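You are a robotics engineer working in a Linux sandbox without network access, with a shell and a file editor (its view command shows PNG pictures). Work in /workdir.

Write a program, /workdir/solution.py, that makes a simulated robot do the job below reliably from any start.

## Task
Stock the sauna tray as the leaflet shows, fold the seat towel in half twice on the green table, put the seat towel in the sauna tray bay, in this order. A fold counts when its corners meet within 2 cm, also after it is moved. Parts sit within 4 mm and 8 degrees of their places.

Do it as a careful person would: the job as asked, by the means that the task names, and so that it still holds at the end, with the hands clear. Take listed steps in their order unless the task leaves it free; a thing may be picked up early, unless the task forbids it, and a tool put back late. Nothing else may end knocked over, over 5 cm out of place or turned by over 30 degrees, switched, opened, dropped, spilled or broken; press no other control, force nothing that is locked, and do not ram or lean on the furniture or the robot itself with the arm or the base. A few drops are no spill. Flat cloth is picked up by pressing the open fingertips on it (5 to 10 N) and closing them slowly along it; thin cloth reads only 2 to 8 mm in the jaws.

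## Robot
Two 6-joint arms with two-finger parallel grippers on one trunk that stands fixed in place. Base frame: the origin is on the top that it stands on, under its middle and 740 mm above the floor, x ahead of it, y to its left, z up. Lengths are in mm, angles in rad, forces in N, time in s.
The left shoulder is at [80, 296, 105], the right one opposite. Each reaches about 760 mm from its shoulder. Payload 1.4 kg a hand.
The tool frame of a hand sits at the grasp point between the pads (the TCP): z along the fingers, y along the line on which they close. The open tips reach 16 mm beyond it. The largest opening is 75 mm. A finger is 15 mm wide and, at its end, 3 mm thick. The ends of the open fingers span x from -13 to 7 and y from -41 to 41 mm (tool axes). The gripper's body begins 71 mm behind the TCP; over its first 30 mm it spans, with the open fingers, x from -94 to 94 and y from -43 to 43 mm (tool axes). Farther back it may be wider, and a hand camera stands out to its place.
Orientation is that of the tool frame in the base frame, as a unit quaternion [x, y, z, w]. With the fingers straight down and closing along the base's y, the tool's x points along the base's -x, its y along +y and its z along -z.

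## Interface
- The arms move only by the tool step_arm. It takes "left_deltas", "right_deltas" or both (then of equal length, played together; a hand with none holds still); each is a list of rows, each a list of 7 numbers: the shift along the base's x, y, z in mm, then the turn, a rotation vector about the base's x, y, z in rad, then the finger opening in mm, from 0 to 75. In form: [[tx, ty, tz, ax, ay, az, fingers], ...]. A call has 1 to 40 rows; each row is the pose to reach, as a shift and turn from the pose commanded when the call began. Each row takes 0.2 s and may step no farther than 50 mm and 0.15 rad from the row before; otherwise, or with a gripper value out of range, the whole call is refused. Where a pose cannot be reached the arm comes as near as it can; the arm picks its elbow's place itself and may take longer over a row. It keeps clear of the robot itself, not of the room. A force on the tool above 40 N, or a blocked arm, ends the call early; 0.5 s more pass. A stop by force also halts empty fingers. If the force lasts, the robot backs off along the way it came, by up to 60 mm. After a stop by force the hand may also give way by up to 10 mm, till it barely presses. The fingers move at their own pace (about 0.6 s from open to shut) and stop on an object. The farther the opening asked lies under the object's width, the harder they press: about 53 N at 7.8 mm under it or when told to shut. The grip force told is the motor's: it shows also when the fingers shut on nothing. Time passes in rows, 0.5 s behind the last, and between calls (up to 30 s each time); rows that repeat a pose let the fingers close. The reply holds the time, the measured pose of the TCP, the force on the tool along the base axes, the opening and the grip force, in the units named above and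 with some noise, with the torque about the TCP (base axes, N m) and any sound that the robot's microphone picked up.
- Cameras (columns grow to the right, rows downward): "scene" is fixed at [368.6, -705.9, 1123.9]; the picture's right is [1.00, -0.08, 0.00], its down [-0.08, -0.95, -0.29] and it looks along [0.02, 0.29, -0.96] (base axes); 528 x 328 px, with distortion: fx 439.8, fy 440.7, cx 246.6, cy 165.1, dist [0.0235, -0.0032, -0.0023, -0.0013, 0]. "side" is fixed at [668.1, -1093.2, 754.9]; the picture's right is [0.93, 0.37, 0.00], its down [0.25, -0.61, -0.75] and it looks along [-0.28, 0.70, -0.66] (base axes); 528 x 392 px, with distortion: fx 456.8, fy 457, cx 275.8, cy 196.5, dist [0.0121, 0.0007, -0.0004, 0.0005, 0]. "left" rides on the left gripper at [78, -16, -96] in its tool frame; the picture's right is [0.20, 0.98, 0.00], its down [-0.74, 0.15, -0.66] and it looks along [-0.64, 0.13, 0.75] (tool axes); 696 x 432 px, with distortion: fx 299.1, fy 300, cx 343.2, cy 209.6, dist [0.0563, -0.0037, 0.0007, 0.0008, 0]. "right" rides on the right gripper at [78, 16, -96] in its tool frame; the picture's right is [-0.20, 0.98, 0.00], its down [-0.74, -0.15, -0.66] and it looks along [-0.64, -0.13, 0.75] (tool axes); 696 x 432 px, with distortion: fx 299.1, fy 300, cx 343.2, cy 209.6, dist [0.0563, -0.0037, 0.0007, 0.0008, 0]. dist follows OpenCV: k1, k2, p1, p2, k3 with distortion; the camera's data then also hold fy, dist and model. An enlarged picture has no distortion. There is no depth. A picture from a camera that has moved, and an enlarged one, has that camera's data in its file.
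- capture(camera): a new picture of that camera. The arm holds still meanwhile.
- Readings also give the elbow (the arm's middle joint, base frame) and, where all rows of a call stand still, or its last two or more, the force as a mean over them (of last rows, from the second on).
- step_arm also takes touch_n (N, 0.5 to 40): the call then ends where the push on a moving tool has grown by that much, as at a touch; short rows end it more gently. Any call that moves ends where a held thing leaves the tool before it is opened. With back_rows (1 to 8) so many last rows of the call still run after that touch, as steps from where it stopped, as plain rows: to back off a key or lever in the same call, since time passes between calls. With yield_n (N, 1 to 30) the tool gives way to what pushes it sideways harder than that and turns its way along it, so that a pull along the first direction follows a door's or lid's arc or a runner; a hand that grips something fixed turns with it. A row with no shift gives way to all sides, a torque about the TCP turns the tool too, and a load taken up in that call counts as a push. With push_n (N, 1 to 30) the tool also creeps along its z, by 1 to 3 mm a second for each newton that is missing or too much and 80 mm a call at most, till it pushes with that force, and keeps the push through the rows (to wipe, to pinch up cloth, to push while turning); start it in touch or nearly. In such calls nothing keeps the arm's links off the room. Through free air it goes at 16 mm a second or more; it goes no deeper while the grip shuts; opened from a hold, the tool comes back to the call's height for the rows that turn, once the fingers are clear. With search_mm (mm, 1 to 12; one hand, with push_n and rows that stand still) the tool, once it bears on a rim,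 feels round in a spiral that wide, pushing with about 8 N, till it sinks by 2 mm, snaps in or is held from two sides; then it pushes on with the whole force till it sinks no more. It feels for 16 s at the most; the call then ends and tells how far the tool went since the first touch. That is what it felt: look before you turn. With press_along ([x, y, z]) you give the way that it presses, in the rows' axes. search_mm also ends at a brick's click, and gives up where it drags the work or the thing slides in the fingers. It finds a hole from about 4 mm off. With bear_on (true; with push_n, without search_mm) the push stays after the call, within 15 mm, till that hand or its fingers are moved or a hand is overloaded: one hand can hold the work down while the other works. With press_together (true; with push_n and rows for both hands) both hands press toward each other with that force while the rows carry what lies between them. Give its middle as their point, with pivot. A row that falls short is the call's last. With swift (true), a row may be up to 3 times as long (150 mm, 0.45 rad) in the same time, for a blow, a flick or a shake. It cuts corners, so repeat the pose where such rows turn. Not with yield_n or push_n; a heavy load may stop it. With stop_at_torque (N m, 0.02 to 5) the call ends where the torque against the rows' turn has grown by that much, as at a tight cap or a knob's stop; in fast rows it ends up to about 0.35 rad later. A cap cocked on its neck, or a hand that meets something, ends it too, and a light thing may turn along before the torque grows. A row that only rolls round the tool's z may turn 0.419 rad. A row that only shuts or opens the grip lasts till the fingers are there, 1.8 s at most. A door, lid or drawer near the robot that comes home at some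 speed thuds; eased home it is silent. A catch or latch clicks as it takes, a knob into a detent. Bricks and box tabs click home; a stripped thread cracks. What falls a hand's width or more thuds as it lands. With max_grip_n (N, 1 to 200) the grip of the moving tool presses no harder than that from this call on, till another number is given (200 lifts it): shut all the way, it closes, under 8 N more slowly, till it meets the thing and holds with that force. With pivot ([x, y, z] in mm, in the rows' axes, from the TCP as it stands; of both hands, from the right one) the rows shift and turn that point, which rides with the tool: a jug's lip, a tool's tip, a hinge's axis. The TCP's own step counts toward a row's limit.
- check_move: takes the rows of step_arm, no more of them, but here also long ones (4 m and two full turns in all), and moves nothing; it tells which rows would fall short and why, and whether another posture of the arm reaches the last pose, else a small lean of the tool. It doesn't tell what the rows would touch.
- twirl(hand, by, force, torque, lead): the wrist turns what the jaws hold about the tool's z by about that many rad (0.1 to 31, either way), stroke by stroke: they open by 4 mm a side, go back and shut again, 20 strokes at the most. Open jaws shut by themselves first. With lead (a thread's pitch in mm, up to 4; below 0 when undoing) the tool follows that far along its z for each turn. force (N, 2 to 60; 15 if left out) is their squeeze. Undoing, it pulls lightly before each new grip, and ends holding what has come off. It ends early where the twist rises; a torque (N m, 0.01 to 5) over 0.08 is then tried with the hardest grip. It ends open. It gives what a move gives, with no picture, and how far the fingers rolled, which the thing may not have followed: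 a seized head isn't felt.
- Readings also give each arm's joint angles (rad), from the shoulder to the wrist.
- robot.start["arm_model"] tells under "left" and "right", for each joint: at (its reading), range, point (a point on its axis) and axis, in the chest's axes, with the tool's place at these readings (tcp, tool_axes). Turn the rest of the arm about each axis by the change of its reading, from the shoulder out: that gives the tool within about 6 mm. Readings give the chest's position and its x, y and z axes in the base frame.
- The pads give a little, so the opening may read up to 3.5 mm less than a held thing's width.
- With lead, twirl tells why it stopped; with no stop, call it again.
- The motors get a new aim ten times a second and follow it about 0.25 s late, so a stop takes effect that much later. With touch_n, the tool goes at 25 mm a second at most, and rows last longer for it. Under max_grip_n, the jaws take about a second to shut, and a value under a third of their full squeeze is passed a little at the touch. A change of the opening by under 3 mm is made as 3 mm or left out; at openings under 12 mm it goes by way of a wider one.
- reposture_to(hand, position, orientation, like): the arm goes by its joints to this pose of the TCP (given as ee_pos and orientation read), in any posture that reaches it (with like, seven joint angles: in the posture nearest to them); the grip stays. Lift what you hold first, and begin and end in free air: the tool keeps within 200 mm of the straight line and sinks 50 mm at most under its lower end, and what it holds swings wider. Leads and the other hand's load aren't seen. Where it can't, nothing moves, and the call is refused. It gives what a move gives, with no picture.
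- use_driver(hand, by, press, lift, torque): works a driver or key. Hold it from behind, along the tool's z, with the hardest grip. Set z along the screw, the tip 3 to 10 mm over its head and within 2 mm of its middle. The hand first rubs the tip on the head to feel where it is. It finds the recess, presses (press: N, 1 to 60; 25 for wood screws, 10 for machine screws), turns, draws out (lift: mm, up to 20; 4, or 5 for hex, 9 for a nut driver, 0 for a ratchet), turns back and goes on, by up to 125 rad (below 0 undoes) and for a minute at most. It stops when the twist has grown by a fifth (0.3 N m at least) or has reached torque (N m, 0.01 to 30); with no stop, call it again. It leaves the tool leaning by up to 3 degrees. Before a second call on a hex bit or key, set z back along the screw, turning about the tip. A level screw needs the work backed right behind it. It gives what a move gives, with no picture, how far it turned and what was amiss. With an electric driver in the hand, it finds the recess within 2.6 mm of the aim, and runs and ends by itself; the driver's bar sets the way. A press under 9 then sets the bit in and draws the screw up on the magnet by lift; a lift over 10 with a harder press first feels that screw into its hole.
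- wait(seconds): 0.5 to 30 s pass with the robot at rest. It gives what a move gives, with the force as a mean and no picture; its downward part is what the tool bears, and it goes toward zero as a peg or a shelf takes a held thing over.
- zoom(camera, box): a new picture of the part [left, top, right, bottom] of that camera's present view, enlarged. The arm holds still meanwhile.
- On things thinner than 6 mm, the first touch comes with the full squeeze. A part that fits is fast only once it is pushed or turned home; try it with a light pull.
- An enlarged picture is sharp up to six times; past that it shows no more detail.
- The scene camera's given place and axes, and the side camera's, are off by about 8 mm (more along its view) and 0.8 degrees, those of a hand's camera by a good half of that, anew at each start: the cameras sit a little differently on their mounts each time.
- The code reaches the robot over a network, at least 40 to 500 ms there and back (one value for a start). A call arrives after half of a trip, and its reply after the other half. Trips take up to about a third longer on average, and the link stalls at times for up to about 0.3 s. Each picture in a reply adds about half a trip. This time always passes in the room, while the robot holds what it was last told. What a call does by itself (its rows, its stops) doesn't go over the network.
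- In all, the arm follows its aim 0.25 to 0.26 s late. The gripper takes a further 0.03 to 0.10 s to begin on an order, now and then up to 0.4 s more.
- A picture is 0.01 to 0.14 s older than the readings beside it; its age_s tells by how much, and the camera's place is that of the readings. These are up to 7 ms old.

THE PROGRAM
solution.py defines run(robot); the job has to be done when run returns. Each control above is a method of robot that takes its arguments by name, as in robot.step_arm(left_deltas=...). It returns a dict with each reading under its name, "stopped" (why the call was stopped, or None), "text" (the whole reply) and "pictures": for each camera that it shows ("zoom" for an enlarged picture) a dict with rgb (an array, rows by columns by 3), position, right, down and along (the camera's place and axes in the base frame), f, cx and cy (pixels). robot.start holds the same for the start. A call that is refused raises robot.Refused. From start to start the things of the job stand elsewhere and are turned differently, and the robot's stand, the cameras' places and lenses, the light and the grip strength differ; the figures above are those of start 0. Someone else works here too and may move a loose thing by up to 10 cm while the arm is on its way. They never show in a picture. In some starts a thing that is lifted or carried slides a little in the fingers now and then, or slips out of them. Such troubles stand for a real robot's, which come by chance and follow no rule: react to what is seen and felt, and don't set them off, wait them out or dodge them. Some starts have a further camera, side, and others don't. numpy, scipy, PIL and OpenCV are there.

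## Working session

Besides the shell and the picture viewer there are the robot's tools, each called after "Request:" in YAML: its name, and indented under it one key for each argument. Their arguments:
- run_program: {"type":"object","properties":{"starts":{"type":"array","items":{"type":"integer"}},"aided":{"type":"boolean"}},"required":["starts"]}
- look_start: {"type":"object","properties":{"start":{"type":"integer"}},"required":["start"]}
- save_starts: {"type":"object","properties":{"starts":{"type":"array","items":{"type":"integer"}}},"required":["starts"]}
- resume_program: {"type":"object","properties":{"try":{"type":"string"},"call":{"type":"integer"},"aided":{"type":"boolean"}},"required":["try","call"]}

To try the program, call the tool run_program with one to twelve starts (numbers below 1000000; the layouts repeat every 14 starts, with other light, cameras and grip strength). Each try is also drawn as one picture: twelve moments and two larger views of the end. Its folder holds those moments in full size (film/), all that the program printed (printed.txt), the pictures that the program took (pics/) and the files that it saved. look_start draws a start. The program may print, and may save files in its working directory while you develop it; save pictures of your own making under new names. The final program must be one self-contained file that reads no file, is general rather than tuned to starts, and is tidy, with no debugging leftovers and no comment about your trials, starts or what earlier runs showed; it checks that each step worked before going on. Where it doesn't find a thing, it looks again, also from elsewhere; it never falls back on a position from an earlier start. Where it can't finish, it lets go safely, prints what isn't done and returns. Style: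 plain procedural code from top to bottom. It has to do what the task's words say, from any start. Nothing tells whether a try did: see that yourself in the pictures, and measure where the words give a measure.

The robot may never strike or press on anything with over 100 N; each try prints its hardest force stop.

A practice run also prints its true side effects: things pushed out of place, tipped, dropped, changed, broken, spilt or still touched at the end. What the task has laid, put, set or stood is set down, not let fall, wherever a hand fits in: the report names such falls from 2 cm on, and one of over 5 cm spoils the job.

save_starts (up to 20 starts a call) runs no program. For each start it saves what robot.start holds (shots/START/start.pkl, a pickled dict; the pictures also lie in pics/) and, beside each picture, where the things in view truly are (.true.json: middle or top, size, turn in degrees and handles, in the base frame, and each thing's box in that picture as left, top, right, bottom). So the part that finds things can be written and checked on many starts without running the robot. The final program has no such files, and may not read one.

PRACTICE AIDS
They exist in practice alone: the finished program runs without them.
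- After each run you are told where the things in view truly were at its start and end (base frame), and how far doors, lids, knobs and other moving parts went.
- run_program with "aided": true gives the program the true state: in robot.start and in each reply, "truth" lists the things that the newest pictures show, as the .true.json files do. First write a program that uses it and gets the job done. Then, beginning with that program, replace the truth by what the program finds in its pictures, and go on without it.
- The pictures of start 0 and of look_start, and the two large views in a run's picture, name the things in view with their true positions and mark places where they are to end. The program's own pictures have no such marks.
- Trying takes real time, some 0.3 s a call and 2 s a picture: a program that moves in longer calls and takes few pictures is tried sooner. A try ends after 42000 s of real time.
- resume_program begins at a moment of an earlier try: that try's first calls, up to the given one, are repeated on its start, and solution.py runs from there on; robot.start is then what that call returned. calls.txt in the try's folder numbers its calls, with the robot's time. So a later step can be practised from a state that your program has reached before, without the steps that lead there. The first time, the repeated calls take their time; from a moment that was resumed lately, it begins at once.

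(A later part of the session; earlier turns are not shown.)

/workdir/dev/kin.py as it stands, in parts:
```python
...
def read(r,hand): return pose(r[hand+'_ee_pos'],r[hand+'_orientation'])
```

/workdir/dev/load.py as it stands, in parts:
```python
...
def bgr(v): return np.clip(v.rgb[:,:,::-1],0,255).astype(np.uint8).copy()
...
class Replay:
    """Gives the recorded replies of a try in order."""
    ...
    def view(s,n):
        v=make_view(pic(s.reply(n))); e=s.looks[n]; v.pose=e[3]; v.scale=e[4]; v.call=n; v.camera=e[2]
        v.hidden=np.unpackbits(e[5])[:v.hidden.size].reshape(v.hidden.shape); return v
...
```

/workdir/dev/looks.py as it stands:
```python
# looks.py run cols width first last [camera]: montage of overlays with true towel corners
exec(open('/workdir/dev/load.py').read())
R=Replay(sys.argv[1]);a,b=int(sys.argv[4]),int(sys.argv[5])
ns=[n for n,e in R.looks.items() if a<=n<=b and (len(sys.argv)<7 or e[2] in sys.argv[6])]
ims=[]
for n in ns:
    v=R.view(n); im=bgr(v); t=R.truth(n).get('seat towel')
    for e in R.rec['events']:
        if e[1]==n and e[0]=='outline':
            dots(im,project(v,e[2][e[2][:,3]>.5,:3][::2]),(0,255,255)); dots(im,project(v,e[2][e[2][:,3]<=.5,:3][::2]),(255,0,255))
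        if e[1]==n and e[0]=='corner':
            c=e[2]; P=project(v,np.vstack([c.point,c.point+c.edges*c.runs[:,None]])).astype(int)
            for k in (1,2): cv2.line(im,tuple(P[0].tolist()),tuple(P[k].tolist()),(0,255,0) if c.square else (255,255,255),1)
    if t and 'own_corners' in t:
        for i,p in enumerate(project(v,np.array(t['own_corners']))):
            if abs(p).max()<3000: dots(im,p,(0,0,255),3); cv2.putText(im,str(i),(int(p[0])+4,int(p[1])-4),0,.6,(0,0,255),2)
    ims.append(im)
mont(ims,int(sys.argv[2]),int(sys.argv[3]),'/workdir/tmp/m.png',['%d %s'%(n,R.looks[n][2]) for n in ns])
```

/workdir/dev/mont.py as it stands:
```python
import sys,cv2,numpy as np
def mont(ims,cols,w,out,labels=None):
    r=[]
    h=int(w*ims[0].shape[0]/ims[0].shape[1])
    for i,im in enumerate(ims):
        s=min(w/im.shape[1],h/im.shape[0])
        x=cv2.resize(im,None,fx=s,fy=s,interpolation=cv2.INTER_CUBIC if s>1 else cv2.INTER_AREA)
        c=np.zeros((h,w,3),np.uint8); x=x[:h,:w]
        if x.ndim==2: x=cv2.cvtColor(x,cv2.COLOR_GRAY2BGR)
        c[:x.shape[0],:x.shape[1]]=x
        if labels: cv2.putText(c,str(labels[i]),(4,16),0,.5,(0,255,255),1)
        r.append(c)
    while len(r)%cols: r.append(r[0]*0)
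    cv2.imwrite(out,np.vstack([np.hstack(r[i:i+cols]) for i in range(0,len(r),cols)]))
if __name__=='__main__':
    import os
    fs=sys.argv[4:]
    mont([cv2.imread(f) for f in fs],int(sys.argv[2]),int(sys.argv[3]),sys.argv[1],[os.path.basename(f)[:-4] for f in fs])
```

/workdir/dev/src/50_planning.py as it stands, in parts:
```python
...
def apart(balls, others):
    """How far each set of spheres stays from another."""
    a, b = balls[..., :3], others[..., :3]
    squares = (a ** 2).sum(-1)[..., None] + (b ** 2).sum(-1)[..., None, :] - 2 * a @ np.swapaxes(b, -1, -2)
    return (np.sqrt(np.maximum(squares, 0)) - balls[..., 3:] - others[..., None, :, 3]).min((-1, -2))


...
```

Request:
resume_program:
  try: "042_start2"
  call: 412
  aided: true

```text
start 2: the program ran to its end; ended at 801 s after 38 calls; force stops 0; side effects: st cloth is still touched; picture: runs/044_start2/film.png
truly, at the start (base frame, mm): tar shampoo bottle middle [453.0, -198.0, 57.0], turned -25.0 degrees; lotion bottle middle [154.0, -330.0, 52.0], turned 131.0 degrees; birch scent bottle middle [250.0, -316.0, 49.0], turned -47.0 degrees; sauna honey bottle middle [179.0, -428.0, 40.0], turned -138.0 degrees; tar soap bar middle [300.0, -375.0, 35.0], turned 103.0 degrees; sauna sand timer middle [482.0, -267.0, 9.0], turned -44.0 degrees; nail brush middle [354.0, -253.0, 43.0], turned -136.0 degrees; pumice stone middle [242.0, -461.0, 38.0], turned 78.0 degrees; seat towel middle [217.0, -139.0, 21.0], its own corners [[182.0, -137.0, 3.0], [99.0, -172.0, 3.0], [236.0, -263.0, 3.0], [270.0, 8.0, 3.0]], 29% lying open; green table top [375.0, -191.0, 0.0], turned -45.0 degrees; sauna tray bay top [541.0, -463.0, 5.0], turned -45.0 degrees; sauna tray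 middle [502.0, -502.0, 15.0], turned -45.0 degrees
truly, at the end (base frame, mm): tar shampoo bottle middle [466.0, -675.0, 63.0], turned -69.0 degrees; lotion bottle middle [330.0, -537.0, 58.0], turned 11.0 degrees; birch scent bottle middle [420.0, -629.0, 55.0], turned 147.0 degrees; sauna honey bottle middle [378.0, -584.0, 46.0], turned 117.0 degrees; tar soap bar middle [504.0, -628.0, 41.0], turned 135.0 degrees; sauna sand timer middle [458.0, -583.0, 71.0], turned -45.0 degrees; nail brush middle [418.0, -540.0, 49.0], turned -45.0 degrees; pumice stone middle [372.0, -497.0, 44.0], turned 134.0 degrees; seat towel middle [299.0, -87.0, 21.0], its own corners [[204.0, -34.0, 84.0], [202.0, -38.0, 3.0], [216.0, -24.0, 9.0], [204.0, -34.0, 76.0]], 27% lying open; green table top [375.0, -191.0, 0.0], turned -45.0 degrees; sauna tray bay top [541.0, -463.0, 5.0], turned -45.0 degrees
<run_path>.Trouble: the towel's lower corners do not lie flat
450 t799 END cpu 2 8
```

```bash
cd /workdir && grep -v "  step" runs/044_start2/log.txt | cut -c1-170 | tail -32; python dev/looks.py 044_start2 4 440 400 460
```

```text
416 t735 SECOND_FOLD
418 t739  outline right 515 TRUE 157 23 16 | 271 -283 12 | 268 -286 3 | 153 28 7 open 0.51
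418 t739  corner 331 98 square 84 runs [138 148] true#0 err 173.5 75.4 -6.0
418 t739  corner 195 46 BLUNT 134 runs [160  12] true#0 err 37.8 22.6 -6.0
418 t739  corner 329 -267 BLUNT 99 runs [ 12 150] true#1 err 58.2 16.1 -2.0
418 t739 FOLD
418 t739 TAKE_TIP left
422 t749  outline left 1249 TRUE 157 23 16 | 271 -283 12 | 268 -286 3 | 153 28 7 open 0.51
422 t749  corner 335 89 BLUNT 87 runs [58 12] true#0 err 178.4 66.0 -6.0
422 t749 PINCH
429 t762 PINCHED left 4.6 -1.2 3.6 4.3 yaw -63 lean 12
429 t762 TAKE_TIP right
433 t773  outline right 349 TRUE 160 32 15 | 281 -276 12 | 275 -280 3 | 157 36 6 open 0.48
433 t773  corner 152 38 square 87 runs [114  52] true#3 err -5.1 2.2 4.0
433 t773 PINCH
439 t784 PINCHED right 4.3 1.7 -5.1 6.2 yaw -254 lean 12
441 t789 PEEK  TRUE 169 58 364 | 197 -11 43 | 205 6 36 | 171 63 358 open 0.12
444 t795 PEEK  TRUE 239 -138 155 | 202 -38 3 | 216 -24 9 | 239 -137 147 open 0.26
445 t795  outline left 662 TRUE 239 -138 155 | 202 -38 3 | 216 -24 9 | 239 -137 147 open 0.26
445 t795  corner 486 -272 BLUNT 57 runs [12 54] true#3 err 246.6 -135.5 -137.0
446 t795  outline right 599 TRUE 239 -138 155 | 202 -38 3 | 216 -24 9 | 239 -137 147 open 0.26
446 t795  corner 199 -43 BLUNT 127 runs [ 12 166] true#1 err -3.4 -5.2 7.0
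448 t799 PEEK  TRUE 204 -34 84 | 202 -38 3 | 216 -24 9 | 204 -34 76 open 0.27
449 t799  outline left 510 TRUE 204 -34 84 | 202 -38 3 | 216 -24 9 | 204 -34 76 open 0.27
449 t799  corner 358 -28 BLUNT 50 runs [12 26] true#2 err 141.7 -3.7 1.0
450 t799  outline right 427 TRUE 204 -34 84 | 202 -38 3 | 216 -24 9 | 204 -34 76 open 0.27
450 t799  corner 210 -15 BLUNT 179 runs [12 58] true#2 err -6.4 9.3 1.0
450 t799 CRASH <run_path>.Trouble: the towel's lower corners do not lie flat < 2019, in fold < 2033, in second_fold < 2183, in _main < 2161, in run < Traceback (most rece
450 t799 END cpu 2 8
```

View /workdir/tmp/m.png

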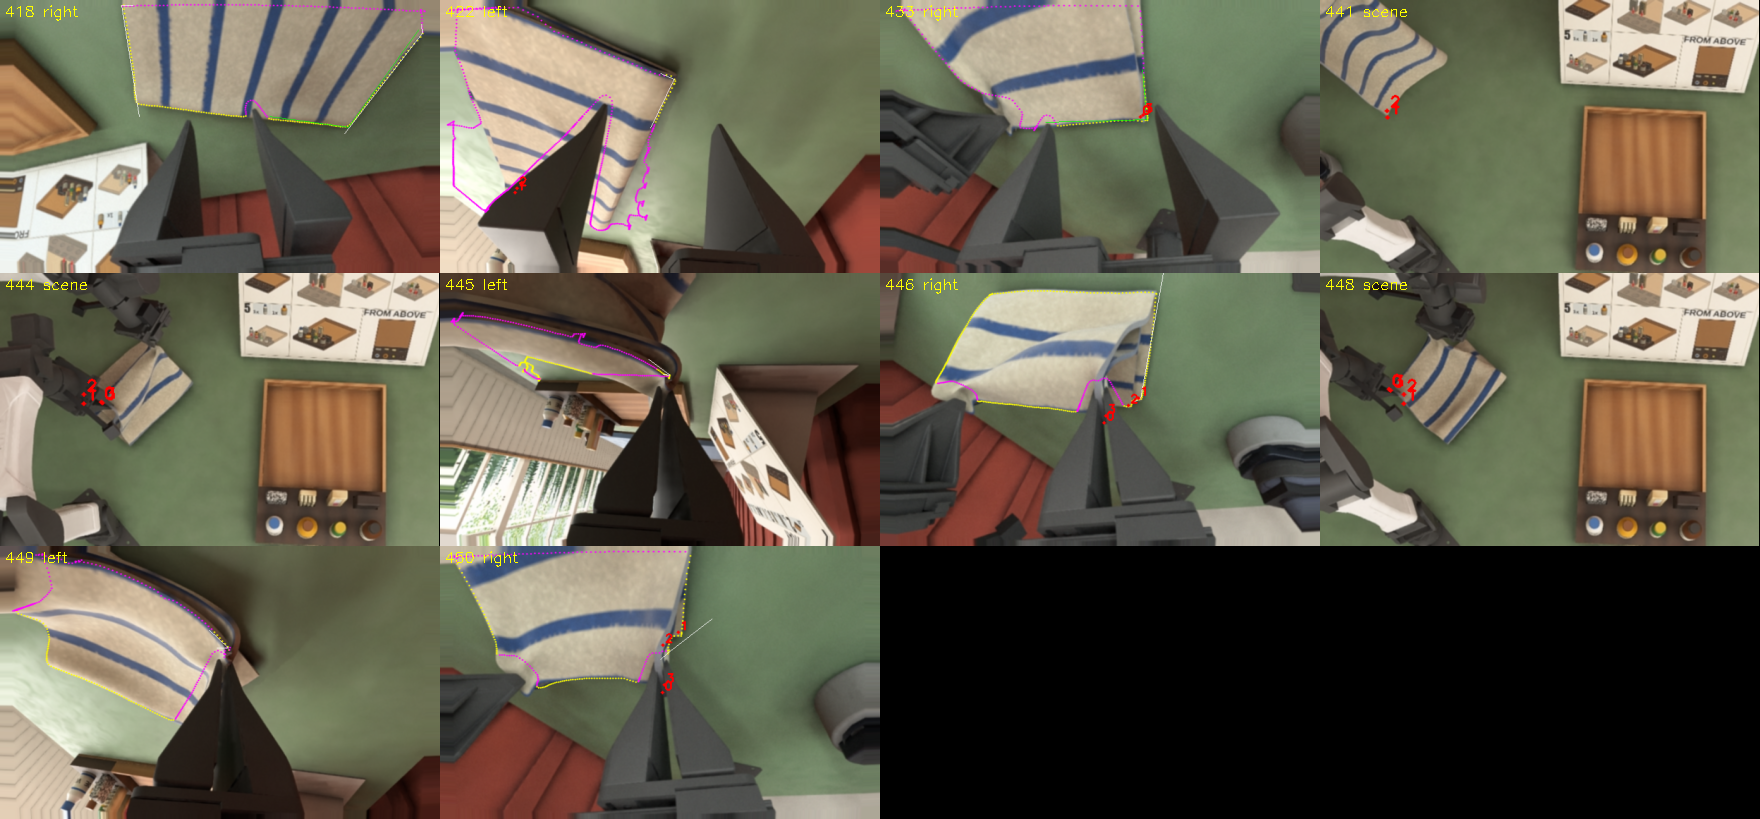

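```bash
cd /workdir
sed -n 1,60p dev/src/30_vision.py; grep -n "COLOURS" -A14 dev/src/20_things.py | head -30
cat > dev/t37.py <<'E'
exec(open('/workdir/dev/load.py').read())
ims=[]
for run,n in (('043_start2',422),('044_start2',422),('044_start2',445),('042_start2',405)):
    v=Replay(run).view(n); red,blue,light=cv2.split(v.colour)
    f=lambda a,lo,hi: cv2.applyColorMap(np.uint8(np.clip((a-lo)/(hi-lo),0,1)*255),cv2.COLORMAP_TURBO)
    ims+=[bgr(v),f(red,-.2,.6),f(red+blue,-.2,.6),f(light,-1.6,1.6)]
mont(ims,4,440,'/workdir/tmp/m.png',['']*16)
E
python dev/t37.py
```

```text
# ---------------------------------------------------------------- pictures

def make_view(picture):
    """A picture without distortion, with its lens, its given pose and its colours relative to the table's."""
    lens = np.array([[picture["f"], 0, picture["cx"]], [0, picture.get("fy", picture["f"]), picture["cy"]], [0, 0, 1]])
    rgb, hidden = picture["rgb"].astype(np.float32), np.zeros(picture["rgb"].shape[:2], np.uint8)
    if "dist" in picture:
        maps = cv2.initUndistortRectifyMap(lens, np.array(picture["dist"], float), None, lens, hidden.shape[::-1], cv2.CV_32FC1)
        rgb = cv2.remap(rgb, *maps, cv2.INTER_LINEAR, borderMode=cv2.BORDER_REPLICATE)
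        hidden = cv2.remap(hidden, *maps, cv2.INTER_NEAREST, borderValue=1)
    rgb = cv2.GaussianBlur(rgb, (0, 0), 0.7)
    pose = shift(*picture["position"])
    pose[:3, :3] = Rotation.from_matrix(np.array([picture["right"], picture["down"], picture["along"]]).T).as_matrix()
    log = np.log(rgb + 8)
    colour = np.dstack([log[..., 0] - log[..., 1], log[..., 2] - log[..., 1], log.mean(2)])
    green = (colour[..., 0] < -0.06) & (colour[..., 1] < -0.12) & (colour[..., 2] > 3.6)
    colour -= np.median(colour[green], 0) if green.mean() > 0.01 else np.array([-0.2, -0.3, 4.8], np.float32)
    return SimpleNamespace(rgb=rgb, lens=lens, pose=pose, colour=colour, size=np.array(rgb.shape[1::-1]),
                           hidden=hidden, floor=-np.inf, likeness={}, scale=lens[0, 0] / (abs(pose[2, 3]) + 100))


def to_pixels(view, points):
    """Pixels of points that are given in the camera's frame."""
    return points[..., :2] / np.maximum(points[..., 2:], 1) * view.lens.diagonal()[:2] + view.lens[:2, 2]


def project(view, points):
    return to_pixels(view, apply(inv(view.pose), np.asarray(points, float)))


def unproject(view, pixels, height):
    """Where the pixels' rays meet a level plane."""
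    flat = (np.asarray(pixels, float) - view.lens[:2, 2]) / view.lens.diagonal()[:2]
    rays = np.concatenate([flat, np.ones_like(flat[..., :1])], -1) @ view.pose[:3, :3].T
    return view.pose[:3, 3] + rays * (height - view.pose[2, 3]) / np.minimum(rays[..., 2:], -1e-3)


def sample(image, pixels, outside=0):
    if not pixels.size:
        return np.zeros(pixels.shape[:-1] + image.shape[2:])
    rows = pixels.reshape(-1, pixels.shape[-2], 2).astype(np.float32)
    values = [cv2.remap(image, block, None, cv2.INTER_LINEAR, borderValue=(outside,) * 4)
              for block in np.split(rows, range(30000, len(rows), 30000))]
    return np.concatenate(values).reshape(pixels.shape[:-1] + image.shape[2:])


def hide(view, points):
    """Mark the picture as covered by the convex body with these vertices."""
    local = apply(inv(view.pose), points)
    if (local[:, 2] > 5).sum() > 2:
        hull = cv2.convexHull(np.clip(to_pixels(view, local[local[:, 2] > 5]), -9000, 9000).astype(np.int32))
        cv2.fillConvexPoly(view.hidden, hull, 1)
        cv2.polylines(view.hidden, [hull], True, 1, 3)


def in_sight(view, pixels):
    return sample(view.hidden.astype(np.float32), pixels, 1) < 0.01

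6:COLOURS = {
7-    "table": (0.0, 0.0, 0.0),
8-    "brown glass": (0.5, -0.14, -0.5),
9-    "black": (0.27, 0.17, -0.65),
10-    "white": (0.14, 0.23, 0.6),
11-    "label": (0.17, 0.13, 0.45),
12-    "blue": (-0.29, 0.67, 0.1),
13-    "green": (-0.31, -0.33, -0.2),
14-    "yellow": (0.32, -0.84, 0.17),
15-    "orange": (0.5, -0.74, -0.16),
16-    "brown cap": (0.59, -0.23, -0.25),
17-    "soap": (0.32, 0.09, -0.72),
18-    "wood": (0.26, -0.04, 0.48),
19-    "bristle": (0.2, 0.03, 0.22),
20-    "pink": (0.82, 0.42, 0.33),
--
29:COLOUR_INDEX = {name: i for i, name in enumerate(COLOURS)}
30-
31-
32-def rounded_box(size, radius):
33-    """Vertices of an upright box with rounded edges."""
34-    size = np.array(size, float)
35-    directions = unit(grid([0, 0.5, 1], [0, 0.5, 1], [0, 0.5, 1])[1:])
36-    corner = size / 2 - radius + radius * directions
37-    return np.vstack([corner * sign for sign in grid([-1, 1], [-1, 1], [-1, 1])]) + [0, 0, size[2] / 2]
38-
39-
40-def rings(profile, count=48):
41-    """Vertices of a solid of revolution, from its (radius, height) pairs."""
42-    angle = np.arange(count) * 2 * np.pi / count
```

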